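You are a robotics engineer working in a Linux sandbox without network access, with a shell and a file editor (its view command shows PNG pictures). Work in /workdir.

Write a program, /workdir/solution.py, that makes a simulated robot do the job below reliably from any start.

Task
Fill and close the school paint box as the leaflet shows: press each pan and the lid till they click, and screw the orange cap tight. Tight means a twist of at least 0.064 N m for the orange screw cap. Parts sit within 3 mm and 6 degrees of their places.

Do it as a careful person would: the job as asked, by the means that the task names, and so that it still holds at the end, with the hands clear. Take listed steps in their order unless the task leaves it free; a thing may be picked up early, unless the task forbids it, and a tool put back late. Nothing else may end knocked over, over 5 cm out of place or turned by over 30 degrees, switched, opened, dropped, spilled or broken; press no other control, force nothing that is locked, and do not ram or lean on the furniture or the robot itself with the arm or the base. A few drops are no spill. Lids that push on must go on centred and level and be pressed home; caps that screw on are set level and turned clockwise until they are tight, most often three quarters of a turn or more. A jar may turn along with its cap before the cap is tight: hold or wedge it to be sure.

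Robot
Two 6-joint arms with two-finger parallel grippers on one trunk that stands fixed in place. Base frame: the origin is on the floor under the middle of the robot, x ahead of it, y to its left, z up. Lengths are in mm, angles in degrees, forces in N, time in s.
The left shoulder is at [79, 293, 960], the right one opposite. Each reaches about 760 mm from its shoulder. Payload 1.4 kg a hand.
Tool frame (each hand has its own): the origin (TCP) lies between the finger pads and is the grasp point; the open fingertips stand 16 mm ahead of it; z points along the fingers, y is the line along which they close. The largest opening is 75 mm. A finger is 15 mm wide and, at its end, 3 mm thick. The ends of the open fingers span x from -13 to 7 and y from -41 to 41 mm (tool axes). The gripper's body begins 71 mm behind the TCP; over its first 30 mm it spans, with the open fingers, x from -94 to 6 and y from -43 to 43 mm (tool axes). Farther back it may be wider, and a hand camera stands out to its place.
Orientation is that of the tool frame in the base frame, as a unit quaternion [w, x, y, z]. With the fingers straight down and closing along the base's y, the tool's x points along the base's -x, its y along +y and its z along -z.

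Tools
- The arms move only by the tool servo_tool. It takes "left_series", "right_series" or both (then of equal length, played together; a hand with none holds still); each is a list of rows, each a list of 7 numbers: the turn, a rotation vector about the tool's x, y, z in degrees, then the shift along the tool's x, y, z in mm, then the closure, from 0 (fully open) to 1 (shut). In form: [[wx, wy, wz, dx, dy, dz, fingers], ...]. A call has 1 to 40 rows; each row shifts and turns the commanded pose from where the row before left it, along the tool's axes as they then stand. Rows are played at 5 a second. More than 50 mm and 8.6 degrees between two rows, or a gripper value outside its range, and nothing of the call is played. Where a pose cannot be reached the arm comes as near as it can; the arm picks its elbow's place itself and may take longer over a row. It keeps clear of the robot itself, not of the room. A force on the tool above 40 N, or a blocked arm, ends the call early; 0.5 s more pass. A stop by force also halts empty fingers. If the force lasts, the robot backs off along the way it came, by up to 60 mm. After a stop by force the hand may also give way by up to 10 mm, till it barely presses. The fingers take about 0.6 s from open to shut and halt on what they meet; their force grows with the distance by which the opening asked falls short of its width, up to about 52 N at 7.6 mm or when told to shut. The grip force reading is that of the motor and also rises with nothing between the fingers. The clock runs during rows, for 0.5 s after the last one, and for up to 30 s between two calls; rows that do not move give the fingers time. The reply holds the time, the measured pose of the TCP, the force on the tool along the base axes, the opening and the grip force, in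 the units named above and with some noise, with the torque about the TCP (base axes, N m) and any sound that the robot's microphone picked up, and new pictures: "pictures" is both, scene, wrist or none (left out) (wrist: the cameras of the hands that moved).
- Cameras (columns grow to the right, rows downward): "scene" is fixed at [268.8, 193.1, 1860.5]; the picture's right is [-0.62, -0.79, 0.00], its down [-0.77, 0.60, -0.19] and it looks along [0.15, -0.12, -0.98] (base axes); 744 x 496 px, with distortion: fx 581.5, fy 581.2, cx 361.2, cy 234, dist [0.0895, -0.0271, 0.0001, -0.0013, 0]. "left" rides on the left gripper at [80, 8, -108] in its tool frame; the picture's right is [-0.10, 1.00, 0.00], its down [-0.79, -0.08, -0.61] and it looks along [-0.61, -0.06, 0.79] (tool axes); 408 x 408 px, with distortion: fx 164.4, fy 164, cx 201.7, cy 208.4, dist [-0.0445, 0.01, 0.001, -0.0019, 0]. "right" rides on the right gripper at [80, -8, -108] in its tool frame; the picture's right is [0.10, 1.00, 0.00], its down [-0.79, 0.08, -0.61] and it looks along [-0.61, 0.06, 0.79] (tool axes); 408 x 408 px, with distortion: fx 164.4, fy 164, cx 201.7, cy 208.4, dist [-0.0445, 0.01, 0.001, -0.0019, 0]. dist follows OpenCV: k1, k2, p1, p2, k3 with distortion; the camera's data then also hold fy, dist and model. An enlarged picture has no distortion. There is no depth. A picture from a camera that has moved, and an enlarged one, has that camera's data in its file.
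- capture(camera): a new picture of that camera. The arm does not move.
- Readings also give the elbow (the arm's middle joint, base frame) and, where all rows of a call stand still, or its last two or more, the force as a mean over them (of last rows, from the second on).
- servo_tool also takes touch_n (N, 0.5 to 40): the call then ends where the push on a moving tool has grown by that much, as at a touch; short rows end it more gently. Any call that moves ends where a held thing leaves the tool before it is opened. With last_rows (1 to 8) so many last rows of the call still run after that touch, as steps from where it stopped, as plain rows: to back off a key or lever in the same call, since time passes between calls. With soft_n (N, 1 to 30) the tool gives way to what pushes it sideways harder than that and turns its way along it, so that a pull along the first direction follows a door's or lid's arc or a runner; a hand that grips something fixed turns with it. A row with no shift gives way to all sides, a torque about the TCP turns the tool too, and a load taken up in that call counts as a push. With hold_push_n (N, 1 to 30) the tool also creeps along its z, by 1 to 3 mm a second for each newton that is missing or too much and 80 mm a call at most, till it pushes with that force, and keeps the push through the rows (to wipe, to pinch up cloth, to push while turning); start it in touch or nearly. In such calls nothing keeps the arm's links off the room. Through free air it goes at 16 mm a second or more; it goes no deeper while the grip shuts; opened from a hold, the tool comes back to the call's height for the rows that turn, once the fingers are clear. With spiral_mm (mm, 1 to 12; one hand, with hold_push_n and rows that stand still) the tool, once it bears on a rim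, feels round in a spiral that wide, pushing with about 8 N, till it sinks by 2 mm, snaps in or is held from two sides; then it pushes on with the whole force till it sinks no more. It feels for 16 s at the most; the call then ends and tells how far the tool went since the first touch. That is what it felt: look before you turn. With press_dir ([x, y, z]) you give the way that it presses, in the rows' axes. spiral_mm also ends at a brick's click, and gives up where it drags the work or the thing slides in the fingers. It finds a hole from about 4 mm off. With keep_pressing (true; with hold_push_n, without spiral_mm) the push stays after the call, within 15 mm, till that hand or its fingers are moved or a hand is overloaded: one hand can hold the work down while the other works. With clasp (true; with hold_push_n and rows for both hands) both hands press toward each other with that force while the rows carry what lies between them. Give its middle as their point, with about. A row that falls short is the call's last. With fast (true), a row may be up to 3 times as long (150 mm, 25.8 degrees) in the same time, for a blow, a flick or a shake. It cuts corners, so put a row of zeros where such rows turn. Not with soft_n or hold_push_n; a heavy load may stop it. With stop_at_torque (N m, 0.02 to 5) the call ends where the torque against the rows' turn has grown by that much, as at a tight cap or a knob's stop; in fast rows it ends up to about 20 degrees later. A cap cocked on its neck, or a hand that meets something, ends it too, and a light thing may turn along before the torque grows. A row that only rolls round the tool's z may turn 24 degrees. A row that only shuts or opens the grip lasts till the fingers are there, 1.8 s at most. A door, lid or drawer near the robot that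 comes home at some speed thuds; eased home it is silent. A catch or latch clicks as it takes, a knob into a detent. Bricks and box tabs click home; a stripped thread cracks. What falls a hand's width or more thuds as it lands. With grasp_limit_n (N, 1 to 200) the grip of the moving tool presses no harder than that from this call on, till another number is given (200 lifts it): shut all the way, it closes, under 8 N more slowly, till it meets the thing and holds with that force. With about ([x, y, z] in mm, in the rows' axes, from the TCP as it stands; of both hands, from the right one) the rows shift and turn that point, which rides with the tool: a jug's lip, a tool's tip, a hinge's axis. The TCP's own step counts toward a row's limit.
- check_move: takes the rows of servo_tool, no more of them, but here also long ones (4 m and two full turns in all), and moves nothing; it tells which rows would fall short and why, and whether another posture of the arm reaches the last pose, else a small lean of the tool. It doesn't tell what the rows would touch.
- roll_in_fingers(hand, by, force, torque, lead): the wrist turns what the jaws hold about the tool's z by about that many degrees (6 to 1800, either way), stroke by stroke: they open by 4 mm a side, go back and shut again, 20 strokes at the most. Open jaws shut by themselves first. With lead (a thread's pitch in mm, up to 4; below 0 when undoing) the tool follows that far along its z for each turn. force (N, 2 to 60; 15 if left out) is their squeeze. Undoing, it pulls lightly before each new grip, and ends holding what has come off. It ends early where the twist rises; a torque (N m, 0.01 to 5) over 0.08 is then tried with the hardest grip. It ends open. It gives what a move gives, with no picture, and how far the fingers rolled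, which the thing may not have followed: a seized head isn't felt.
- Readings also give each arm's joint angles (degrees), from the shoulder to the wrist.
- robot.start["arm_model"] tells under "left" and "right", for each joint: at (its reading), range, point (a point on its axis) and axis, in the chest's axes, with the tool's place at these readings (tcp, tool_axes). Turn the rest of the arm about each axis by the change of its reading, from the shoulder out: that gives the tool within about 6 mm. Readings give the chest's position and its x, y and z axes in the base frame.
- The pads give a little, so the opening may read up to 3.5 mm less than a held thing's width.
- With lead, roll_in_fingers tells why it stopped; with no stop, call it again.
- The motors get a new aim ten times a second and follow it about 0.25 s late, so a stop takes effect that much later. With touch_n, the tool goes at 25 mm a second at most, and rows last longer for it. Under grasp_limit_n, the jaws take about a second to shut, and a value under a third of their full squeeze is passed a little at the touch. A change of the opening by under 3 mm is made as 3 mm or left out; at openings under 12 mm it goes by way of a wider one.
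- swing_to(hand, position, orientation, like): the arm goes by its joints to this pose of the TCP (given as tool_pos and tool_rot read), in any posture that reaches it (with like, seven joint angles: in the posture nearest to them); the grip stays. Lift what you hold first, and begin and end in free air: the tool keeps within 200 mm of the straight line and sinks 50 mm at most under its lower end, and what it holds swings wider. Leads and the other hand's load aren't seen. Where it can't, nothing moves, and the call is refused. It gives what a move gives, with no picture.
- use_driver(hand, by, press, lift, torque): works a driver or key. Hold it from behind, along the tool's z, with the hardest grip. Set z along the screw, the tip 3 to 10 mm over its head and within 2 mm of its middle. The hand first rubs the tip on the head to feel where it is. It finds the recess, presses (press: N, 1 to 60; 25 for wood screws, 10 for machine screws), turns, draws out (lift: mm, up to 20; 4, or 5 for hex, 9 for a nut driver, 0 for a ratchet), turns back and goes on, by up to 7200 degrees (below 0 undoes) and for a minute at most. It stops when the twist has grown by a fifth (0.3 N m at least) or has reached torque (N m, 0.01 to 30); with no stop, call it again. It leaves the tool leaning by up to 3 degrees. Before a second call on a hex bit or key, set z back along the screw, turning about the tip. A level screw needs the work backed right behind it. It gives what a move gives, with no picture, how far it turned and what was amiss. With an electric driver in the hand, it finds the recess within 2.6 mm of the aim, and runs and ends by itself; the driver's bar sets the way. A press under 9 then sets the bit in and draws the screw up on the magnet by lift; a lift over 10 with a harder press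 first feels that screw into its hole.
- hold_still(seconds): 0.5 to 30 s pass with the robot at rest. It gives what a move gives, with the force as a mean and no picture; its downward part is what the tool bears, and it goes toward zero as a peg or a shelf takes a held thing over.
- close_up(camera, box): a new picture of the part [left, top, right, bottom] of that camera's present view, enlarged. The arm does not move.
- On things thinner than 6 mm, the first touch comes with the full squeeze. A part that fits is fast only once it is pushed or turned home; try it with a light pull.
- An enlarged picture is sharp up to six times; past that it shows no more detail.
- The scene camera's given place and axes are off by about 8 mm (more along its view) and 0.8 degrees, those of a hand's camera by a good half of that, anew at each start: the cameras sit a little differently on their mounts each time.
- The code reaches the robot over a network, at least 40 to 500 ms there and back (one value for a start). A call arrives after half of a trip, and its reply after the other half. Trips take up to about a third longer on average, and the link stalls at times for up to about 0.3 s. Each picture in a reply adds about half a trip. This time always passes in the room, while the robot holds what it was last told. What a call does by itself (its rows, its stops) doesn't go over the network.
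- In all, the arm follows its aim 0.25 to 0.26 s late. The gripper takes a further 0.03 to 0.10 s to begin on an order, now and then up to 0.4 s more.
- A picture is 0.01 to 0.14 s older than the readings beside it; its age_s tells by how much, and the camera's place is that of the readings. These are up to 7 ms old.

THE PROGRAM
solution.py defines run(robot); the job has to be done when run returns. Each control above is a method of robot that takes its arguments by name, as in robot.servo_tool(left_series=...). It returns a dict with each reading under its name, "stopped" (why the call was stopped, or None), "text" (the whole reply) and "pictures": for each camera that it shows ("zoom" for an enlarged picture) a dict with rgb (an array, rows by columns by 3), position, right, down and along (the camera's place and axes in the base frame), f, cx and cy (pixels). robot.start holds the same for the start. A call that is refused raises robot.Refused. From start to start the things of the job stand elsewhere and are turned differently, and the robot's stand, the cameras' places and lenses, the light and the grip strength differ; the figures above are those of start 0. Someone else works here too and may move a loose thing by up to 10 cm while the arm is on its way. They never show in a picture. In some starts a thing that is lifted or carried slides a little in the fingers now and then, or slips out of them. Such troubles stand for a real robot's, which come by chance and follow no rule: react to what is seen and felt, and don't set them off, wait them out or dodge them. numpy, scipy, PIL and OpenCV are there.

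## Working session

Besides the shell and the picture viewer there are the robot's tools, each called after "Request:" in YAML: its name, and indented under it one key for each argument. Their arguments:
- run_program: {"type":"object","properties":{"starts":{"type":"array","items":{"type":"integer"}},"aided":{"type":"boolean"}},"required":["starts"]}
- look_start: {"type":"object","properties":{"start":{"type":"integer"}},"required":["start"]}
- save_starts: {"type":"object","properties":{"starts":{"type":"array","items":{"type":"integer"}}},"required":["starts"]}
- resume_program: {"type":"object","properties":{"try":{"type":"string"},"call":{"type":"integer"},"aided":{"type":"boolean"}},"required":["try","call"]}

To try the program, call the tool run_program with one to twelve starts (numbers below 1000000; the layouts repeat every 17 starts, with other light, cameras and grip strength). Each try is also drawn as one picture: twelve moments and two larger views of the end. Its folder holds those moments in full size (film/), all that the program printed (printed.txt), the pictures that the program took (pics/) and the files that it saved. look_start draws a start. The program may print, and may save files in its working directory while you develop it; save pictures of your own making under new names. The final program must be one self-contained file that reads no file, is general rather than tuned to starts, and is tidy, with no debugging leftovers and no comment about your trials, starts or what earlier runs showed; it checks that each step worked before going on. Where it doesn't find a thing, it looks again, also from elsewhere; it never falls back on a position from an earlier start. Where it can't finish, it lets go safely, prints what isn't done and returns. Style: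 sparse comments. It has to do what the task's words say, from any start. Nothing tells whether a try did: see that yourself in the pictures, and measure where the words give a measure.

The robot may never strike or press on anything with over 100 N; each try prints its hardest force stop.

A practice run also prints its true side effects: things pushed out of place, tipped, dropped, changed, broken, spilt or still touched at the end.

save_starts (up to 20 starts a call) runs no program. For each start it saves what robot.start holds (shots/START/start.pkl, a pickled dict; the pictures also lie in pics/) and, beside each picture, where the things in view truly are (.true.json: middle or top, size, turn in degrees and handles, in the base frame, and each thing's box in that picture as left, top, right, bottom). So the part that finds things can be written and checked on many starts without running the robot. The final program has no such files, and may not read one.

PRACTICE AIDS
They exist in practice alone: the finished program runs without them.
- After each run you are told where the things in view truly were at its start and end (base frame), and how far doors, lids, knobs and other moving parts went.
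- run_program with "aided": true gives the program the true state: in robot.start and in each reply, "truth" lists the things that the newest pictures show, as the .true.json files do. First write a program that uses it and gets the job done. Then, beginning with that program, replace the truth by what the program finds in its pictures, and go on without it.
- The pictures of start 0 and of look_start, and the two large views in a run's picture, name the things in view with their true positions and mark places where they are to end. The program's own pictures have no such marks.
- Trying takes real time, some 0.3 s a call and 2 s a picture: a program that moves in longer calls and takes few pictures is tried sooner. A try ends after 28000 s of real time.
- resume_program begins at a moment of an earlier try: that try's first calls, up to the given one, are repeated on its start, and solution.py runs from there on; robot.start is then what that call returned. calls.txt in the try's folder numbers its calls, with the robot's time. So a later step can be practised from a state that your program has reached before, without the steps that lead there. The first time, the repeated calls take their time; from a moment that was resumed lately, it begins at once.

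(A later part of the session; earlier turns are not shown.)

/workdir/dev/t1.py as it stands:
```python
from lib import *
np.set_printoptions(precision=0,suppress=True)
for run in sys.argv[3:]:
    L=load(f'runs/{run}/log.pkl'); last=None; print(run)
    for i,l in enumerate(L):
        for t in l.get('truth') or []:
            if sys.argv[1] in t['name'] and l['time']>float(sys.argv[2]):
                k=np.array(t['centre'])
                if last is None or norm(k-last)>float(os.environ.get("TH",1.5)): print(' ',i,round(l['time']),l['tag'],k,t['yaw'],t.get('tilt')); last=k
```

Request:
run_program:
  starts: [70,71,78,96,72,69,73,74,76,84,89,116]
  aided: true

```text
start 70: the program ran to its end; ended at 4330 s after 3321 calls; force stops 0; side effects: none; picture: runs/031_start70/film.png
truly, at the start (base frame, mm): paint brush middle [500.0, 320.0, 764.0], turned -90.0 degrees; yellow dabber middle [499.0, 447.0, 761.0], turned 114.0 degrees; green eraser middle [424.0, 358.0, 759.0], turned 86.0 degrees; square water well middle [444.0, 259.0, 764.0], turned -54.0 degrees; white paint pan middle [565.0, -373.0, 759.0], turned -141.0 degrees; yellow paint pan middle [671.0, -213.0, 759.0], turned -154.0 degrees; orange paint pan middle [649.0, -387.0, 754.0], turned 2.0 degrees; red paint pan middle [648.0, -145.0, 759.0], turned -33.0 degrees; pink paint pan middle [670.0, -323.0, 759.0], turned -52.0 degrees; purple paint pan middle [438.0, -254.0, 759.0], turned -29.0 degrees; blue paint pan middle [441.0, -172.0, 759.0], turned -18.0 degrees; teal paint pan middle [579.0, -294.0, 759.0], turned 16.0 degrees; green paint pan middle [391.0, -308.0, 747.0], turned -121.0 degrees; brown paint pan middle [506.0, -224.0, 759.0], turned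 -131.0 degrees; grey paint pan middle [388.0, -211.0, 747.0], turned 32.0 degrees; black paint pan middle [449.0, -382.0, 756.0], turned -42.0 degrees
truly, at the end (base frame, mm): paint brush middle [501.0, 320.0, 764.0], turned -90.0 degrees; yellow dabber middle [499.0, 447.0, 761.0], turned 114.0 degrees; green eraser middle [424.0, 358.0, 759.0], turned 86.0 degrees; square water well middle [597.0, -37.0, 781.0], turned 48.0 degrees; white paint pan middle [619.0, 137.0, 764.0], turned -91.0 degrees; yellow paint pan middle [619.0, 109.0, 764.0], turned -91.0 degrees; orange paint pan middle [619.0, 81.0, 764.0], turned 90.0 degrees; red paint pan middle [619.0, 53.0, 764.0], turned -90.0 degrees; pink paint pan middle [619.0, 25.0, 764.0], turned -90.0 degrees; purple paint pan middle [619.0, -3.0, 764.0], turned -90.0 degrees; blue paint pan middle [563.0, 137.0, 764.0], turned 90.0 degrees; teal paint pan middle [563.0, 109.0, 764.0], turned 90.0 degrees; green paint pan middle [563.0, 81.0, 764.0], turned -90.0 degrees; brown paint pan middle [563.0, 53.0, 764.0], turned -90.0 degrees; grey paint pan middle [563.0, 25.0, 764.0], turned 90.0 degrees; black paint pan middle [563.0, -3.0, 764.0], turned 91.0 degrees
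Stopped: the cap does not go in. Not done: cap, brush, eraser, dabber, lid
[268] SETBACK white pan something is in the way transfer advance persist
[544]   !! left ['follow', 'let_go', 'release'] ['heard: pop']
[548]  poke orange pan
[1401] SETBACK cap the part is not where it was take transfer advance
[1711] SETBACK cap the cap is not on its neck advance persist fit_in
[1902]  inserted cap False [ 7.3 -0.5  6.  -0.7  0.8 -3.9]
[1910] SETBACK cap something is in the way transfer advance persist
[2064]  inserted cap False [ 7.3 -0.5  6.  -0.6  0.9 11.1]
done 13 cpu 194 clicks 12 mem [347, 280]

start 71: the program ran to its end; ended at 1734 s after 1398 calls; force stops 0; side effects: none; picture: runs/031_start71/film.png
truly, at the start (base frame, mm): paint brush middle [501.0, 270.0, 764.0], turned -90.0 degrees; yellow dabber middle [402.0, 292.0, 754.0], turned 103.0 degrees; green eraser middle [483.0, 423.0, 754.0], turned 96.0 degrees; square water well middle [696.0, 47.0, 764.0], turned -44.0 degrees; white paint pan middle [582.0, -188.0, 759.0], turned -104.0 degrees; yellow paint pan middle [559.0, -279.0, 759.0], turned -170.0 degrees; orange paint pan middle [643.0, -386.0, 759.0], turned -88.0 degrees; red paint pan middle [429.0, -197.0, 759.0], turned 27.0 degrees; pink paint pan middle [399.0, -323.0, 747.0], turned -151.0 degrees; purple paint pan middle [630.0, -214.0, 759.0], turned -34.0 degrees; blue paint pan middle [630.0, -285.0, 759.0], turned 158.0 degrees; teal paint pan middle [681.0, -312.0, 759.0], turned -117.0 degrees; green paint pan middle [476.0, -227.0, 759.0], turned -96.0 degrees; brown paint pan middle [519.0, -266.0, 759.0], turned 7.0 degrees; grey paint pan middle [423.0, -376.0, 759.0], turned -166.0 degrees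; black paint pan middle [525.0, -189.0, 759.0], turned -91.0 degrees
truly, at the end (base frame, mm): paint brush middle [522.0, 17.0, 768.0], turned -90.0 degrees; yellow dabber middle [566.0, -98.0, 765.0], turned -90.0 degrees; green eraser middle [525.0, -98.0, 763.0], turned 90.0 degrees; square water well middle [615.0, -98.0, 768.0], turned 180.0 degrees; white paint pan middle [617.0, 87.0, 764.0], turned -90.0 degrees; yellow paint pan middle [618.0, 59.0, 764.0], turned -90.0 degrees; orange paint pan middle [618.0, 31.0, 764.0], turned -90.0 degrees; red paint pan middle [618.0, 3.0, 764.0], turned 90.0 degrees; pink paint pan middle [618.0, -25.0, 764.0], turned -89.0 degrees; purple paint pan middle [618.0, -53.0, 764.0], turned -90.0 degrees; blue paint pan middle [561.0, 86.0, 764.0], turned -90.0 degrees; teal paint pan middle [562.0, 58.0, 764.0], turned -90.0 degrees; green paint pan middle [562.0, 30.0, 764.0], turned -90.0 degrees; brown paint pan middle [562.0, 2.0, 764.0], turned 90.0 degrees; grey paint pan middle [562.0, -26.0, 764.0], turned -89.0 degrees; black paint pan middle [562.0, -54.0, 764.0], turned -90.0 degrees
[253] SETBACK 0 something is in the way transfer bring_forward persist
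[467] SETBACK orange pan the part is not where it was take transfer advance
[521]   !! right ['grip', 'let_go', 'release'] ['right hand out of reach, approached as far as the arm can: ro
[645]   !! right ['grip', 'let_go', 'release'] ["right hand out of reach, approached as far as the arm can: ro
[845]   !! right ['grip', 'let_go', 'release'] ["right hand out of reach, approached as far as the arm can: ro
[1483] SETBACK dabber something is in the way transfer advance persist
[1548] SETBACK dabber the part may not be in its place transfer advance persist
done 18 cpu 100 clicks 13 mem [213, 206]

start 78: the program ran to its end; ended at 1679 s after 1393 calls; force stops 0; side effects: none; picture: runs/031_start78/film.png
truly, at the start (base frame, mm): paint brush middle [451.0, 420.0, 764.0], turned -90.0 degrees; yellow dabber middle [362.0, 543.0, 758.0], turned 168.0 degrees; green eraser middle [365.0, 409.0, 758.0], turned 151.0 degrees; square water well middle [388.0, 119.0, 764.0], turned -129.0 degrees; white paint pan middle [498.0, -270.0, 759.0], turned 94.0 degrees; yellow paint pan middle [559.0, -135.0, 759.0], turned -111.0 degrees; orange paint pan middle [631.0, -55.0, 759.0], turned 60.0 degrees; red paint pan middle [347.0, -156.0, 747.0], turned 95.0 degrees; pink paint pan middle [590.0, -260.0, 759.0], turned 93.0 degrees; purple paint pan middle [602.0, -177.0, 759.0], turned 91.0 degrees; blue paint pan middle [348.0, -35.0, 747.0], turned -131.0 degrees; teal paint pan middle [556.0, -190.0, 759.0], turned 17.0 degrees; green paint pan middle [458.0, -39.0, 759.0], turned -41.0 degrees; brown paint pan middle [528.0, -60.0, 759.0], turned 54.0 degrees; grey paint pan middle [477.0, -196.0, 759.0], turned 57.0 degrees; black paint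 pan middle [371.0, -218.0, 759.0], turned 151.0 degrees
truly, at the end (base frame, mm): paint brush middle [474.0, 168.0, 768.0], turned -90.0 degrees; yellow dabber middle [517.0, 52.0, 765.0], turned 90.0 degrees; green eraser middle [476.0, 53.0, 763.0], turned 90.0 degrees; square water well middle [565.0, 52.0, 768.0], turned -180.0 degrees; white paint pan middle [569.0, 236.0, 764.0], turned 90.0 degrees; yellow paint pan middle [569.0, 208.0, 764.0], turned 90.0 degrees; orange paint pan middle [569.0, 180.0, 764.0], turned -90.0 degrees; red paint pan middle [569.0, 152.0, 764.0], turned 90.0 degrees; pink paint pan middle [569.0, 124.0, 764.0], turned -90.0 degrees; purple paint pan middle [569.0, 96.0, 764.0], turned -90.0 degrees; blue paint pan middle [513.0, 236.0, 764.0], turned -90.0 degrees; teal paint pan middle [513.0, 208.0, 764.0], turned -90.0 degrees; green paint pan middle [513.0, 180.0, 764.0], turned -90.0 degrees; brown paint pan middle [513.0, 152.0, 764.0], turned 89.0 degrees; grey paint pan middle [513.0, 124.0, 764.0], turned 90.0 degrees; black paint pan middle [513.0, 96.0, 764.0], turned 90.0 degrees
[932]  poke brown pan
done 18 cpu 77 clicks 13 mem [209, 198]

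start 96: the program ran to its end; ended at 1739 s after 1460 calls; force stops 0; side effects: none; picture: runs/031_start96/film.png
truly, at the start (base frame, mm): paint brush middle [501.0, 370.0, 764.0], turned -90.0 degrees; yellow dabber middle [412.0, 444.0, 758.0], turned -16.0 degrees; green eraser middle [426.0, 326.0, 759.0], turned -139.0 degrees; square water well middle [471.0, 257.0, 764.0], turned -72.0 degrees; white paint pan middle [668.0, -365.0, 747.0], turned -91.0 degrees; yellow paint pan middle [508.0, -217.0, 759.0], turned -42.0 degrees; orange paint pan middle [508.0, -292.0, 759.0], turned 4.0 degrees; red paint pan middle [410.0, -154.0, 754.0], turned 90.0 degrees; pink paint pan middle [652.0, -228.0, 759.0], turned 76.0 degrees; purple paint pan middle [506.0, -122.0, 759.0], turned 2.0 degrees; blue paint pan middle [557.0, -102.0, 759.0], turned 92.0 degrees; teal paint pan middle [398.0, -307.0, 751.0], turned 135.0 degrees; green paint pan middle [394.0, -103.0, 747.0], turned -97.0 degrees; brown paint pan middle [602.0, -140.0, 759.0], turned -177.0 degrees; grey paint pan middle [586.0, -240.0, 759.0], turned 62.0 degrees; black paint pan middle [427.0, -232.0, 759.0], turned 135.0 degrees
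truly, at the end (base frame, mm): paint brush middle [524.0, 118.0, 768.0], turned -91.0 degrees; yellow dabber middle [568.0, 1.0, 765.0], turned -89.0 degrees; green eraser middle [526.0, 2.0, 763.0], turned -90.0 degrees; square water well middle [616.0, 2.0, 768.0], turned -1.0 degrees; white paint pan middle [619.0, 186.0, 764.0], turned 90.0 degrees; yellow paint pan middle [618.0, 158.0, 764.0], turned -90.0 degrees; orange paint pan middle [619.0, 130.0, 764.0], turned 90.0 degrees; red paint pan middle [619.0, 102.0, 764.0], turned -90.0 degrees; pink paint pan middle [619.0, 74.0, 764.0], turned 90.0 degrees; purple paint pan middle [618.0, 46.0, 764.0], turned -90.0 degrees; blue paint pan middle [563.0, 186.0, 764.0], turned 90.0 degrees; teal paint pan middle [563.0, 158.0, 764.0], turned 90.0 degrees; green paint pan middle [563.0, 130.0, 764.0], turned -90.0 degrees; brown paint pan middle [563.0, 102.0, 764.0], turned -90.0 degrees; grey paint pan middle [563.0, 74.0, 764.0], turned 90.0 degrees; black paint pan middle [562.0, 46.0, 764.0], turned 90.0 degrees
[483]   !! left ['follow', 'let_go', 'release'] ['heard: pop', 'stops so far: 1']
[487]  poke orange pan
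[1593] SETBACK dabber the part may not be in its place transfer advance persist
done 18 cpu 109 clicks 13 mem [213, 210]

start 72: the program ran to its end; ended at 1860 s after 1164 calls; force stops 0; side effects: none; picture: runs/031_start72/film.png
truly, at the start (base frame, mm): paint brush middle [401.0, 270.0, 764.0], turned -90.0 degrees; yellow dabber middle [397.0, 429.0, 753.0], turned 159.0 degrees; green eraser middle [463.0, 205.0, 759.0], turned 124.0 degrees; square water well middle [259.0, 213.0, 752.0], turned 169.0 degrees; white paint pan middle [331.0, -279.0, 759.0], turned -14.0 degrees; yellow paint pan middle [377.0, -282.0, 759.0], turned 40.0 degrees; orange paint pan middle [487.0, -336.0, 759.0], turned 138.0 degrees; red paint pan middle [511.0, -268.0, 759.0], turned 135.0 degrees; pink paint pan middle [288.0, -410.0, 747.0], turned 122.0 degrees; purple paint pan middle [366.0, -189.0, 759.0], turned -70.0 degrees; blue paint pan middle [489.0, -203.0, 759.0], turned 13.0 degrees; teal paint pan middle [468.0, -423.0, 759.0], turned 149.0 degrees; green paint pan middle [312.0, -363.0, 756.0], turned 101.0 degrees; brown paint pan middle [561.0, -424.0, 759.0], turned 75.0 degrees; grey paint pan middle [421.0, -202.0, 759.0], turned 12.0 degrees; black paint pan middle [303.0, -192.0, 747.0], turned 162.0 degrees
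truly, at the end (base frame, mm): paint brush middle [423.0, 18.0, 768.0], turned -90.0 degrees; yellow dabber middle [467.0, -97.0, 765.0], turned 90.0 degrees; green eraser middle [425.0, -97.0, 763.0], turned 90.0 degrees; square water well middle [516.0, -97.0, 768.0], turned -179.0 degrees; white paint pan middle [518.0, 86.0, 764.0], turned 90.0 degrees; yellow paint pan middle [518.0, 58.0, 764.0], turned 90.0 degrees; orange paint pan middle [518.0, 30.0, 764.0], turned 90.0 degrees; red paint pan middle [518.0, 2.0, 764.0], turned 90.0 degrees; pink paint pan middle [518.0, -26.0, 764.0], turned 90.0 degrees; purple paint pan middle [518.0, -54.0, 764.0], turned -90.0 degrees; blue paint pan middle [462.0, 86.0, 764.0], turned 90.0 degrees; teal paint pan middle [462.0, 58.0, 764.0], turned -90.0 degrees; green paint pan middle [462.0, 30.0, 764.0], turned -89.0 degrees; brown paint pan middle [462.0, 2.0, 764.0], turned 91.0 degrees; grey paint pan middle [462.0, -26.0, 764.0], turned 91.0 degrees; black paint pan middle [462.0, -54.0, 764.0], turned -90.0 degrees
[750]  poke blue pan
[1217] SETBACK water well the part may not be in its place transfer advance persist
done 18 cpu 79 clicks 13 mem [210, 196]

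start 69: the program ran to its end; ended at 1755 s after 1406 calls; force stops 0; side effects: none; picture: runs/031_start69/film.png
truly, at the start (base frame, mm): paint brush middle [451.0, 420.0, 764.0], turned -90.0 degrees; yellow dabber middle [399.0, 570.0, 755.0], turned -172.0 degrees; green eraser middle [375.0, 137.0, 759.0], turned -165.0 degrees; square water well middle [390.0, 407.0, 764.0], turned -165.0 degrees; white paint pan middle [491.0, -272.0, 759.0], turned 150.0 degrees; yellow paint pan middle [435.0, -44.0, 759.0], turned 104.0 degrees; orange paint pan middle [595.0, -109.0, 759.0], turned -90.0 degrees; red paint pan middle [581.0, -269.0, 759.0], turned -2.0 degrees; pink paint pan middle [627.0, -270.0, 759.0], turned -171.0 degrees; purple paint pan middle [347.0, -155.0, 747.0], turned -12.0 degrees; blue paint pan middle [443.0, -126.0, 759.0], turned -170.0 degrees; teal paint pan middle [497.0, -68.0, 759.0], turned -66.0 degrees; green paint pan middle [347.0, -257.0, 751.0], turned 151.0 degrees; brown paint pan middle [550.0, -57.0, 759.0], turned 127.0 degrees; grey paint pan middle [540.0, -178.0, 759.0], turned 114.0 degrees; black paint pan middle [341.0, -81.0, 747.0], turned -149.0 degrees
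truly, at the end (base frame, mm): paint brush middle [474.0, 168.0, 768.0], turned -90.0 degrees; yellow dabber middle [518.0, 53.0, 765.0], turned 90.0 degrees; green eraser middle [476.0, 52.0, 763.0], turned 90.0 degrees; square water well middle [565.0, 52.0, 768.0], turned -178.0 degrees; white paint pan middle [569.0, 236.0, 764.0], turned -90.0 degrees; yellow paint pan middle [569.0, 208.0, 764.0], turned 90.0 degrees; orange paint pan middle [569.0, 180.0, 764.0], turned 90.0 degrees; red paint pan middle [569.0, 152.0, 764.0], turned -90.0 degrees; pink paint pan middle [569.0, 124.0, 764.0], turned 90.0 degrees; purple paint pan middle [568.0, 96.0, 764.0], turned 90.0 degrees; blue paint pan middle [513.0, 236.0, 764.0], turned 90.0 degrees; teal paint pan middle [513.0, 208.0, 764.0], turned -90.0 degrees; green paint pan middle [513.0, 180.0, 764.0], turned -90.0 degrees; brown paint pan middle [513.0, 152.0, 764.0], turned 90.0 degrees; grey paint pan middle [513.0, 124.0, 764.0], turned 90.0 degrees; black paint pan middle [512.0, 96.0, 764.0], turned 90.0 degrees
[852] SETBACK green pan something is in the way transfer advance persist
[1196] SETBACK cap the part is not where it was take transfer advance
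[1229] SETBACK cap the fingers missed the part transfer advance persist
[1622] SETBACK dabber the part may not be in its place transfer advance persist
done 18 cpu 112 clicks 13 mem [216, 209]

start 73: the program ran to its end; ended at 1544 s after 1244 calls; force stops 0; side effects: none; picture: runs/031_start73/film.png
truly, at the start (base frame, mm): paint brush middle [351.0, 370.0, 764.0], turned -90.0 degrees; yellow dabber middle [294.0, 227.0, 761.0], turned -33.0 degrees; green eraser middle [307.0, 153.0, 759.0], turned 25.0 degrees; square water well middle [251.0, 290.0, 758.0], turned -1.0 degrees; white paint pan middle [238.0, -143.0, 747.0], turned -42.0 degrees; yellow paint pan middle [363.0, -236.0, 759.0], turned 21.0 degrees; orange paint pan middle [497.0, -99.0, 759.0], turned 52.0 degrees; red paint pan middle [410.0, -95.0, 759.0], turned -90.0 degrees; pink paint pan middle [434.0, -223.0, 759.0], turned 150.0 degrees; purple paint pan middle [500.0, -163.0, 759.0], turned -28.0 degrees; blue paint pan middle [237.0, -200.0, 747.0], turned 154.0 degrees; teal paint pan middle [341.0, -323.0, 759.0], turned -96.0 degrees; green paint pan middle [284.0, -184.0, 759.0], turned -88.0 degrees; brown paint pan middle [241.0, -255.0, 747.0], turned 65.0 degrees; grey paint pan middle [306.0, -251.0, 759.0], turned -147.0 degrees; black paint pan middle [402.0, -290.0, 759.0], turned -115.0 degrees
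truly, at the end (base frame, mm): paint brush middle [374.0, 118.0, 768.0], turned -90.0 degrees; yellow dabber middle [416.0, 2.0, 765.0], turned -90.0 degrees; green eraser middle [375.0, 3.0, 763.0], turned -90.0 degrees; square water well middle [465.0, 1.0, 768.0], turned -180.0 degrees; white paint pan middle [469.0, 186.0, 764.0], turned 90.0 degrees; yellow paint pan middle [468.0, 158.0, 764.0], turned -90.0 degrees; orange paint pan middle [468.0, 130.0, 763.0], turned 89.0 degrees; red paint pan middle [468.0, 102.0, 764.0], turned -90.0 degrees; pink paint pan middle [468.0, 74.0, 764.0], turned -90.0 degrees; purple paint pan middle [468.0, 46.0, 764.0], turned 90.0 degrees; blue paint pan middle [413.0, 186.0, 764.0], turned -90.0 degrees; teal paint pan middle [412.0, 158.0, 764.0], turned -90.0 degrees; green paint pan middle [412.0, 130.0, 764.0], turned -90.0 degrees; brown paint pan middle [412.0, 102.0, 764.0], turned -90.0 degrees; grey paint pan middle [412.0, 74.0, 764.0], turned -91.0 degrees; black paint pan middle [412.0, 46.0, 764.0], turned -90.0 degrees
[950] SETBACK black pan the part is not where it was take transfer advance
done 18 cpu 76 clicks 13 mem [211, 200]

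start 74: the program ran to its end; ended at 2080 s after 1580 calls; force stops 0; side effects: none; picture: runs/031_start74/film.png
truly, at the start (base frame, mm): paint brush middle [500.0, 370.0, 764.0], turned -90.0 degrees; yellow dabber middle [426.0, 514.0, 758.0], turned -58.0 degrees; green eraser middle [460.0, 225.0, 759.0], turned -103.0 degrees; square water well middle [461.0, 372.0, 764.0], turned -107.0 degrees; white paint pan middle [525.0, -292.0, 759.0], turned 57.0 degrees; yellow paint pan middle [466.0, -299.0, 759.0], turned 92.0 degrees; orange paint pan middle [649.0, -241.0, 759.0], turned 117.0 degrees; red paint pan middle [586.0, -86.0, 759.0], turned 155.0 degrees; pink paint pan middle [523.0, -150.0, 759.0], turned -6.0 degrees; purple paint pan middle [572.0, -218.0, 759.0], turned 55.0 degrees; blue paint pan middle [579.0, -138.0, 759.0], turned -99.0 degrees; teal paint pan middle [422.0, -235.0, 759.0], turned -62.0 degrees; green paint pan middle [482.0, -96.0, 759.0], turned 47.0 degrees; brown paint pan middle [662.0, -102.0, 759.0], turned -69.0 degrees; grey paint pan middle [650.0, -166.0, 759.0], turned 69.0 degrees; black paint pan middle [424.0, -157.0, 759.0], turned -116.0 degrees
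truly, at the end (base frame, mm): paint brush middle [523.0, 118.0, 768.0], turned -89.0 degrees; yellow dabber middle [568.0, 2.0, 765.0], turned -90.0 degrees; green eraser middle [525.0, 2.0, 763.0], turned -90.0 degrees; square water well middle [615.0, 3.0, 768.0], turned -89.0 degrees; white paint pan middle [618.0, 187.0, 764.0], turned 90.0 degrees; yellow paint pan middle [618.0, 159.0, 764.0], turned 91.0 degrees; orange paint pan middle [618.0, 131.0, 764.0], turned 90.0 degrees; red paint pan middle [618.0, 103.0, 764.0], turned 90.0 degrees; pink paint pan middle [619.0, 75.0, 764.0], turned -90.0 degrees; purple paint pan middle [619.0, 47.0, 764.0], turned 90.0 degrees; blue paint pan middle [562.0, 187.0, 764.0], turned 90.0 degrees; teal paint pan middle [562.0, 159.0, 764.0], turned 90.0 degrees; green paint pan middle [562.0, 131.0, 764.0], turned 90.0 degrees; brown paint pan middle [562.0, 103.0, 764.0], turned -90.0 degrees; grey paint pan middle [563.0, 75.0, 764.0], turned 90.0 degrees; black paint pan middle [563.0, 47.0, 764.0], turned -90.0 degrees
[807]  poke purple pan
[826] SETBACK purple pan the part does not click advance persist fit_in
[1436] SETBACK water well the part may not be in its place transfer advance persist
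done 18 cpu 111 clicks 13 mem [212, 207]

start 76: the program ran to its end; ended at 1671 s after 1328 calls; force stops 0; side effects: none; picture: runs/031_start76/film.png
truly, at the start (base frame, mm): paint brush middle [451.0, 320.0, 764.0], turned -90.0 degrees; yellow dabber middle [404.0, 464.0, 758.0], turned 65.0 degrees; green eraser middle [377.0, 237.0, 759.0], turned 113.0 degrees; square water well middle [407.0, 88.0, 764.0], turned -151.0 degrees; white paint pan middle [536.0, -346.0, 759.0], turned -45.0 degrees; yellow paint pan middle [355.0, -261.0, 747.0], turned 165.0 degrees; orange paint pan middle [598.0, -243.0, 759.0], turned -90.0 degrees; red paint pan middle [510.0, -145.0, 759.0], turned -90.0 degrees; pink paint pan middle [623.0, -335.0, 759.0], turned -7.0 degrees; purple paint pan middle [528.0, -220.0, 759.0], turned 85.0 degrees; blue paint pan middle [432.0, -246.0, 759.0], turned 150.0 degrees; teal paint pan middle [557.0, -266.0, 759.0], turned -180.0 degrees; green paint pan middle [343.0, -201.0, 747.0], turned 95.0 degrees; brown paint pan middle [608.0, -179.0, 759.0], turned 31.0 degrees; grey paint pan middle [351.0, -346.0, 747.0], turned -21.0 degrees; black paint pan middle [410.0, -162.0, 759.0], turned 128.0 degrees
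truly, at the end (base frame, mm): paint brush middle [472.0, 68.0, 768.0], turned -90.0 degrees; yellow dabber middle [518.0, -46.0, 765.0], turned -90.0 degrees; green eraser middle [474.0, -48.0, 763.0], turned 90.0 degrees; square water well middle [565.0, -47.0, 768.0], turned -178.0 degrees; white paint pan middle [568.0, 137.0, 764.0], turned -90.0 degrees; yellow paint pan middle [568.0, 109.0, 764.0], turned 90.0 degrees; orange paint pan middle [568.0, 81.0, 764.0], turned 90.0 degrees; red paint pan middle [568.0, 53.0, 764.0], turned -89.0 degrees; pink paint pan middle [568.0, 25.0, 764.0], turned 90.0 degrees; purple paint pan middle [568.0, -3.0, 764.0], turned 90.0 degrees; blue paint pan middle [512.0, 137.0, 764.0], turned -90.0 degrees; teal paint pan middle [512.0, 109.0, 764.0], turned 90.0 degrees; green paint pan middle [512.0, 81.0, 764.0], turned 90.0 degrees; brown paint pan middle [512.0, 53.0, 764.0], turned 90.0 degrees; grey paint pan middle [512.0, 25.0, 764.0], turned 90.0 degrees; black paint pan middle [512.0, -3.0, 764.0], turned -91.0 degrees
[548]  poke red pan
[621] SETBACK pink pan the part is not where it was take transfer advance
[1144] SETBACK water well the part may not be in its place transfer advance persist
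done 18 cpu 87 clicks 13 mem [206, 201]

start 84: the program ran to its end; ended at 1657 s after 1312 calls; force stops 0; side effects: none; picture: runs/031_start84/film.png
truly, at the start (base frame, mm): paint brush middle [401.0, 370.0, 764.0], turned -90.0 degrees; yellow dabber middle [304.0, 462.0, 756.0], turned 26.0 degrees; green eraser middle [350.0, 523.0, 754.0], turned 110.0 degrees; square water well middle [361.0, 328.0, 764.0], turned 13.0 degrees; white paint pan middle [423.0, -240.0, 759.0], turned -155.0 degrees; yellow paint pan middle [578.0, -270.0, 759.0], turned 11.0 degrees; orange paint pan middle [465.0, -89.0, 759.0], turned -38.0 degrees; red paint pan middle [338.0, -86.0, 759.0], turned -59.0 degrees; pink paint pan middle [477.0, -237.0, 759.0], turned -26.0 degrees; purple paint pan middle [401.0, -100.0, 759.0], turned 129.0 degrees; blue paint pan middle [294.0, -299.0, 747.0], turned 43.0 degrees; teal paint pan middle [530.0, -298.0, 759.0], turned 86.0 degrees; green paint pan middle [577.0, -331.0, 757.0], turned 158.0 degrees; brown paint pan middle [515.0, -108.0, 759.0], turned -145.0 degrees; grey paint pan middle [381.0, -318.0, 759.0], turned -69.0 degrees; black paint pan middle [323.0, -246.0, 759.0], turned -31.0 degrees
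truly, at the end (base frame, mm): paint brush middle [423.0, 117.0, 768.0], turned -90.0 degrees; yellow dabber middle [468.0, 2.0, 765.0], turned -90.0 degrees; green eraser middle [425.0, 2.0, 763.0], turned -90.0 degrees; square water well middle [516.0, 1.0, 768.0], turned 92.0 degrees; white paint pan middle [518.0, 185.0, 764.0], turned -90.0 degrees; yellow paint pan middle [518.0, 157.0, 764.0], turned -90.0 degrees; orange paint pan middle [519.0, 129.0, 764.0], turned -90.0 degrees; red paint pan middle [519.0, 101.0, 764.0], turned -90.0 degrees; pink paint pan middle [519.0, 73.0, 764.0], turned -90.0 degrees; purple paint pan middle [519.0, 45.0, 764.0], turned 91.0 degrees; blue paint pan middle [462.0, 185.0, 764.0], turned 91.0 degrees; teal paint pan middle [462.0, 157.0, 764.0], turned 90.0 degrees; green paint pan middle [463.0, 129.0, 764.0], turned -90.0 degrees; brown paint pan middle [463.0, 101.0, 764.0], turned -90.0 degrees; grey paint pan middle [463.0, 73.0, 764.0], turned 90.0 degrees; black paint pan middle [463.0, 45.0, 764.0], turned 89.0 degrees
[432]  inserted orange pan False [ -54.8 -220.6   -4.4    0.6    0.3   52.2]
done 18 cpu 75 clicks 13 mem [209, 198]

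start 89: the program ran to its end; ended at 1617 s after 1279 calls; force stops 0; side effects: none; picture: runs/031_start89/film.png
truly, at the start (base frame, mm): paint brush middle [400.0, 270.0, 764.0], turned -90.0 degrees; yellow dabber middle [397.0, 429.0, 753.0], turned 159.0 degrees; green eraser middle [463.0, 205.0, 759.0], turned 124.0 degrees; square water well middle [259.0, 213.0, 752.0], turned 169.0 degrees; white paint pan middle [331.0, -279.0, 759.0], turned -14.0 degrees; yellow paint pan middle [377.0, -282.0, 759.0], turned 40.0 degrees; orange paint pan middle [487.0, -336.0, 759.0], turned 138.0 degrees; red paint pan middle [511.0, -268.0, 759.0], turned 135.0 degrees; pink paint pan middle [288.0, -410.0, 747.0], turned 122.0 degrees; purple paint pan middle [366.0, -189.0, 759.0], turned -70.0 degrees; blue paint pan middle [489.0, -203.0, 759.0], turned 13.0 degrees; teal paint pan middle [468.0, -423.0, 759.0], turned 149.0 degrees; green paint pan middle [312.0, -363.0, 756.0], turned 101.0 degrees; brown paint pan middle [561.0, -424.0, 759.0], turned 75.0 degrees; grey paint pan middle [421.0, -202.0, 759.0], turned 12.0 degrees; black paint pan middle [303.0, -192.0, 747.0], turned 162.0 degrees
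truly, at the end (base frame, mm): paint brush middle [423.0, 17.0, 768.0], turned -90.0 degrees; yellow dabber middle [468.0, -98.0, 765.0], turned 90.0 degrees; green eraser middle [425.0, -97.0, 763.0], turned 90.0 degrees; square water well middle [516.0, -97.0, 768.0], turned -180.0 degrees; white paint pan middle [518.0, 87.0, 764.0], turned 90.0 degrees; yellow paint pan middle [518.0, 59.0, 764.0], turned 90.0 degrees; orange paint pan middle [518.0, 31.0, 764.0], turned -90.0 degrees; red paint pan middle [518.0, 3.0, 764.0], turned 90.0 degrees; pink paint pan middle [518.0, -25.0, 764.0], turned 91.0 degrees; purple paint pan middle [518.0, -53.0, 764.0], turned -90.0 degrees; blue paint pan middle [462.0, 87.0, 764.0], turned 90.0 degrees; teal paint pan middle [462.0, 59.0, 764.0], turned -90.0 degrees; green paint pan middle [462.0, 31.0, 764.0], turned -90.0 degrees; brown paint pan middle [462.0, 3.0, 764.0], turned 90.0 degrees; grey paint pan middle [462.0, -25.0, 764.0], turned 90.0 degrees; black paint pan middle [462.0, -53.0, 764.0], turned -90.0 degrees
[393] SETBACK orange pan the part is not where it was take transfer advance
[1456]   !! left ['follow', 'slide', 'take'] ['stopped in row 17 (left hand): the held thing left the tool; th
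[1456] SETBACK lid stopped in row 17 (left hand): the held thing left the tool; follow slide take
[1522]  poke lid
[1538] SETBACK lid the part does not click advance persist fit_in
done 18 cpu 88 clicks 13 mem [203, 197]

start 116: the program ran to its end; ended at 2248 s after 1542 calls; force stops 0; side effects: none; picture: runs/031_start116/film.png
truly, at the start (base frame, mm): paint brush middle [500.0, 320.0, 764.0], turned -90.0 degrees; yellow dabber middle [442.0, 462.0, 758.0], turned -90.0 degrees; green eraser middle [442.0, 295.0, 759.0], turned -106.0 degrees; square water well middle [373.0, 383.0, 752.0], turned 103.0 degrees; white paint pan middle [671.0, -247.0, 759.0], turned -131.0 degrees; yellow paint pan middle [401.0, -217.0, 751.0], turned 169.0 degrees; orange paint pan middle [396.0, -275.0, 751.0], turned -139.0 degrees; red paint pan middle [628.0, -373.0, 759.0], turned 90.0 degrees; pink paint pan middle [537.0, -281.0, 759.0], turned 58.0 degrees; purple paint pan middle [389.0, -343.0, 747.0], turned 70.0 degrees; blue paint pan middle [619.0, -270.0, 759.0], turned 34.0 degrees; teal paint pan middle [649.0, -194.0, 759.0], turned -152.0 degrees; green paint pan middle [542.0, -139.0, 759.0], turned 92.0 degrees; brown paint pan middle [580.0, -386.0, 754.0], turned 161.0 degrees; grey paint pan middle [593.0, -156.0, 759.0], turned -169.0 degrees; black paint pan middle [462.0, -255.0, 759.0], turned -118.0 degrees
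truly, at the end (base frame, mm): paint brush middle [523.0, 66.0, 768.0], turned -90.0 degrees; yellow dabber middle [565.0, -49.0, 765.0], turned 90.0 degrees; green eraser middle [524.0, -49.0, 763.0], turned -90.0 degrees; square water well middle [615.0, -48.0, 768.0], turned -180.0 degrees; white paint pan middle [617.0, 136.0, 764.0], turned -90.0 degrees; yellow paint pan middle [617.0, 108.0, 764.0], turned 90.0 degrees; orange paint pan middle [617.0, 80.0, 764.0], turned 90.0 degrees; red paint pan middle [617.0, 52.0, 764.0], turned 90.0 degrees; pink paint pan middle [617.0, 24.0, 764.0], turned 90.0 degrees; purple paint pan middle [617.0, -4.0, 764.0], turned 90.0 degrees; blue paint pan middle [561.0, 136.0, 764.0], turned -90.0 degrees; teal paint pan middle [561.0, 108.0, 764.0], turned -90.0 degrees; green paint pan middle [561.0, 80.0, 764.0], turned 90.0 degrees; brown paint pan middle [561.0, 52.0, 764.0], turned -90.0 degrees; grey paint pan middle [561.0, 24.0, 764.0], turned -90.0 degrees; black paint pan middle [561.0, -4.0, 764.0], turned -90.0 degrees
[700]  poke red pan
[835]   !! right ['grip', 'let_go', 'release'] ["right hand out of reach, approached as far as the arm can: ro
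[1521]  inserted water well False [-72.6 -67.9  -3.4  -0.1   2.    0.6]
done 18 cpu 94 clicks 13 mem [212, 209]
```

```bash
cd /workdir; awk '/===== water/,0' runs/031_start70/trace.txt | grep -v 'box [lr] \|hold \|slid' | cut -c1-140 | head -75;  python dev/t1.py "water well" 1200 031_start70 | head -20
```

```text
[1283|332] ===== water well cpu 62 [188, 184]
[1283|332] plan left at [-131.8  219.3   13.5] w 34.0 tilt 8 cost 11.9 g [-1.5  0.  11.8] askew 0 margin 31
[1292|333]    track find<take 0.8 131 [ 0.4 -0.1  0.2  0.3  0.1 -0.1] open 48.1
[1293|334]    track find<take 0.81 131 [-0.3 -0.1  0.1  0.1 -0.2 -0. ] open 48.1
[1296|335]    track find<take 0.8 130 [-0.1 -0.9 -0.  -0.3 -0.2 -0.6] open 48.1
[1300|336]  taken 33.2 paint []
[1300|336]  bring put_down [-112.    84.    36.6] tilt 8 up [0. 0. 1.]
[1308|337]   let_go 50.0 [0.3 0.1 3.6] [-2.  5.  0.] at [-110.7   84.5   24.4] yaw -30 w 33.2
[1313|337] plan right at [-109.7   83.9   12.7] w 34.0 tilt 38 cost 8.1 g [-7.  0. 14.] askew 0 margin 39
[1322|338]    track find<take 0.25 128 [11.3 -4.5 -0.1  1.3  3.3 11.9] open 47.8
[1322|339]    track find<take 0.81 129 [-12.9  28.8   1.   -2.2   1.5   1. ] open 47.8
[1328|340]    track find<take 0.73 129 [-1.4 -1.2  0.5  0.1 -0.  -0.7] open 47.8
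[1333|341]    track find<take 0.63 125 [ 1.4  4.5 -1.   1.  -0.4  1.8] open 47.8
[1338|342]    track find<take 0.6 112 [-0.8 -2.8  0.9 -0.9 -0.4 -0.8] open 47.8
[1342|343]  taken 32.9 paint []
[1342|343]  bring put_down [ -52.  -156.    36.6] tilt 38 up [0. 0. 1.]
[1351|344]   let_go 50.0 [-1.3 -1.8  3.3] [-6. 11. -4.] at [ -53.  -155.9   23.2] yaw 15 w 32.9
[1356|344] plan right at [ -50.  -154.9   12.7] w 34.0 tilt 38 cost 8.1 g [-7.  0. 14.] askew 0 margin 56
[1358|345]    track find<take 0.75 129 [ 0.   0.2  0.  -0.9  1.8 -0.3] open 47.0
[1362|346]    track find<take 0.74 129 [-0.7  0.2  0.2 -0.2  0.5  0. ] open 47.0
[1364|347]    track find<take 0.71 126 [-0.3 -0.2  0.   0.3  0.1  0.4] open 47.0
[1367|348]  taken 32.9 paint []
[1367|348]  bring insert [ 39.  -88.   45.5] tilt 38 up [0. 0. 1.]
[1374|352]   offset line_up [ 2.3  0.7  1.9 -0.  -0.1  0.1] F [-1.4 -0.5  0. ]
[1378|354]   offset line_up [ 0.9 -0.5  0.8 -0.1  0.1  0.1] F [-9.2 -4.4  0.3]
[1381|356]   offset line_up [ 0.6 -0.8  0.8 -0.2  0.5  0.2] F [-0.3 -0.5  0.5]
[1384|358]   offset line_up [ 1.2 -0.7 -1.1 -0.   0.4 -0.3] F [-0.9 -0.4  0.2]
[1391|360]   offset feel_in [-0.  -0.5 -1.7  0.2  0.3 -0.2] F [-1.8 -1.7  1.4]
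[1391|360]   let_go 44.0 [-1.8 -1.7  1.4] [ 1.  3. -3.] at [ 33.7 -87.2  31.6] yaw 0 w 32.9
[1398|362]    seat well 1 0.96 27 [ 0.2  0.5  1.2 -0.2  0.  -0. ]
[1398|362]  inserted water well True [0. 0. 0. 0. 0. 0.]
[1398|362] ===== cap cpu 67 [191, 189]
[1398|362] plan right at [-132.4  -50.     6. ] w 31.7 tilt 38 cost 3.4 g [ 0.   7.  14.1] askew 0 margin 36
[1401|363]    track find<take 0.09 64 [12.6 -1.8  5.1  0.3  0.7 -0. ] open 44.0
[1401|364]    track find<take 0.14 56 [ 9.2 20.   1.2 -1.1  1.  -0. ] open 44.0
[1401|364] ** SETBACK cap the part is not where it was take transfer advance
[1403|364]  look_again cap [-132.4  -50.     6. ]
[1415|366]   identify [-132.4  -50.     6. ] ('cap', 0.88, array([-137.1,  -51.7,    5.9]), 3)
[1415|366] plan right at [-137.1  -51.7    5.9] w 31.7 tilt 35 cost 3.8 g [ 0.   7.  14.1] askew 0 margin 49
[1426|367]    track find<take 0.88 64 [-0.2  1.   0.3  1.3 -0.4  0. ] open 45.9
[1431|368]    track find<take 0.88 64 [-0.1  0.4  0.2  0.3 -0.2  0. ] open 45.9
[1434|369]    track find<take 0.88 64 [ 0.2 -0.1  0.1 -0.  -0.   0. ] open 45.9
[1438|370]  taken 30.5 paint []
[1438|370]  bring insert [ 39. -88.  59.] tilt 38 up [0. 0. 1.]
[1448|374]   offset line_up [ 0.1  1.5  3.8  0.2 -0.1  0.1] F [ 2.4  0.6 -0.4]
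[1452|376]   offset line_up [ 0.4  0.9  1.9  0.1 -0.3  0. ] F [-1.1 -1.   0.2]
[1455|378]   offset line_up [-0.8  0.7  0.7 -0.1  0.   0. ] F [0.9 1.3 0.2]
[1458|380]   offset line_up [ 0.2  1.2  0.1 -0.  -0.   0. ] F [0.5 0.7 0.3]
[1464|382]   offset feel_in [-0.8  0.4 -1.1 -0.1  0.1  0. ] F [-0.6  0.   0.6]
[1464|382]   let_go 41.7 [-0.6  0.   0.6] [-1.  4. -1.] at [ 34.  -91.8  46. ] yaw 30 w 30.5
[1471|384]    seat cap 1 0.96 50 [ 0.6 -0.   1.  -0.7  0.7 -0. ]
[1471|384]  inserted cap True [0. 0. 0. 0. 0. 0.]
[1471|384]  stroke right 10 45 [-4.1 -7.  39.8]
[1473|386]    seat cap 1 0.95 50 [ 0.7  0.3  2.2 -1.2  0.5 -0. ]
[1492|387]   turned (False, 9) 30.8 [-0.4 -1.5  3.2] [ 1. -5. 11.]
[1492|387]   let_go 50.0 [-0.4 -1.5  3.2] [ 1. -5. 11.] at [ 29.6 -86.3  37.9] yaw -7 w 30.8
[1499|389]    seat cap 1 0.9 50 [ 0.3  0.3  2.  -1.2  0.4  0. ]
[1519|390]   turned (False, 9) 30.5 [-1.9 -0.4  2.5] [ -1. -12.   2.]
[1519|390]   let_go 50.0 [-1.9 -0.4  2.5] [ -1. -12.   2.] at [ 29.7 -87.2  38.5] yaw -7 w 30.5
[1525|392]    seat cap 1 0.91 50 [ 0.3  0.3  1.6 -1.2  0.4 -0. ]
[1545|393]   turned (False, 9) 30.5 [-0.8 -1.8  3.1] [ 2. -6.  4.]
[1545|393]   let_go 50.0 [-0.8 -1.8  3.1] [ 2. -6.  4.] at [ 30.7 -86.5  40.2] yaw -7 w 30.5
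[1551|395]    seat cap 1 0.89 50 [ 0.3  0.3  1.2 -1.3  0.6 -0. ]
[1566|396]   !! right ['turn_cap', 'tighten', 'advance'] ['stops so far: 6', 'stopped in row 6 (right hand): the torque grew by the amount a
[1566|396]   turned (True, 4) 30.0 [ 0.   0.9 -0.8] [ 2. -7. -6.]
[1566|396]   let_go 50.0 [ 0.   0.9 -0.8] [ 2. -7. -6.] at [ 30.9 -91.8  38.8] yaw 31 w 30.0
[1572|398]    seat cap 1 0.91 50 [ 0.2  0.3  1.1 -1.3  0.4  0. ]
[1592|399]   !! right ['turn_cap', 'tighten', 'advance'] ['stops so far: 6', 'stopped in row 10 (right hand): the torque grew by the amount 
[1592|399]   turned (True, 9) 30.8 [1.7 2.2 0.3] [4. 1. 4.]
[1592|399]   let_go 50.0 [1.7 2.2 0.3] [4. 1. 4.] at [ 31.6 -87.3  38.5] yaw -4 w 30.8
[1598|401]    seat cap 1 0.91 50 [ 0.5  0.3  1.1 -1.4  0.5 -0. ]
[1619|402]   turned (False, 9) 30.0 [-0.5 -0.3  1.6] [ 2. -5.  3.]
[1619|402]   let_go 50.0 [-0.5 -0.3  1.6] [ 2. -5.  3.] at [ 30.6 -87.9  38.7] yaw -7 w 30.0
[1626|404]    seat cap 1 0.92 50 [ 0.2  0.1  0.4 -1.2  0.2  0. ]
[1640|405]   turned (False, 9) 30.8 [-2.1 -0.8  2.5] [ 6. -5.  4.]
031_start70
  310 1201 find<take [444. 259. 764.] -54.0 0
  336 1300 check_hold<take [442. 260. 788.] -54.0 1
  337 1303 check_hold<bring [465. 128. 788.] -120.0 0
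  338 1322 find<take [453. 153. 764.] -120.0 0
  343 1342 check_hold<take [450. 152. 787.] -118.0 1
  344 1346 check_hold<bring [ 521. -115.  789.] -165.0 2
  345 1358 find<take [ 525. -115.  764.] -165.0 0
  348 1367 check_hold<take [ 523. -115.  787.] -165.0 0
  349 1369 check_hold<bring [625. -43. 807.] 180.0 4
  350 1369 sight_box<<genexpr> [614. -49. 791.] 180.0 2
  351 1374 check_hold<offset [614. -48. 778.] 180.0 2
  353 1378 check_hold<offset [615. -47. 779.] -180.0 2
  357 1384 check_hold<offset [615. -47. 781.] -180.0 2
  359 1391 check_hold<offset [616. -47. 769.] -180.0 2
  415 1711 sight_box<seat_seen [622. -50. 776.] -179.0 0
  428 1751 check_hold<take [622. -49. 804.] -179.0 1
  429 1755 check_hold<bring [615. -48. 801.] -175.0 2
  431 1760 check_hold<offset [617. -49. 782.] -175.0 2
  433 1764 check_hold<offset [617. -48. 780.] -175.0 1Traceback (most recent call last):
  File "/workdir/dev/t1.py", line 9, in <module>
    if last is None or norm(k-last)>float(os.environ.get("TH",1.5)): print(' ',i,round(l['time']),l['tag'],k,t['yaw'],t.get('tilt')); last=k
                                                                     ~~~~~^^^^^^^^^^^^^^^^^^^^^^^^^^^^^^^^^^^^^^^^^^^^^^^^^^^^^^^^^^
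BrokenPipeError: [Errno 32] Broken pipe
```

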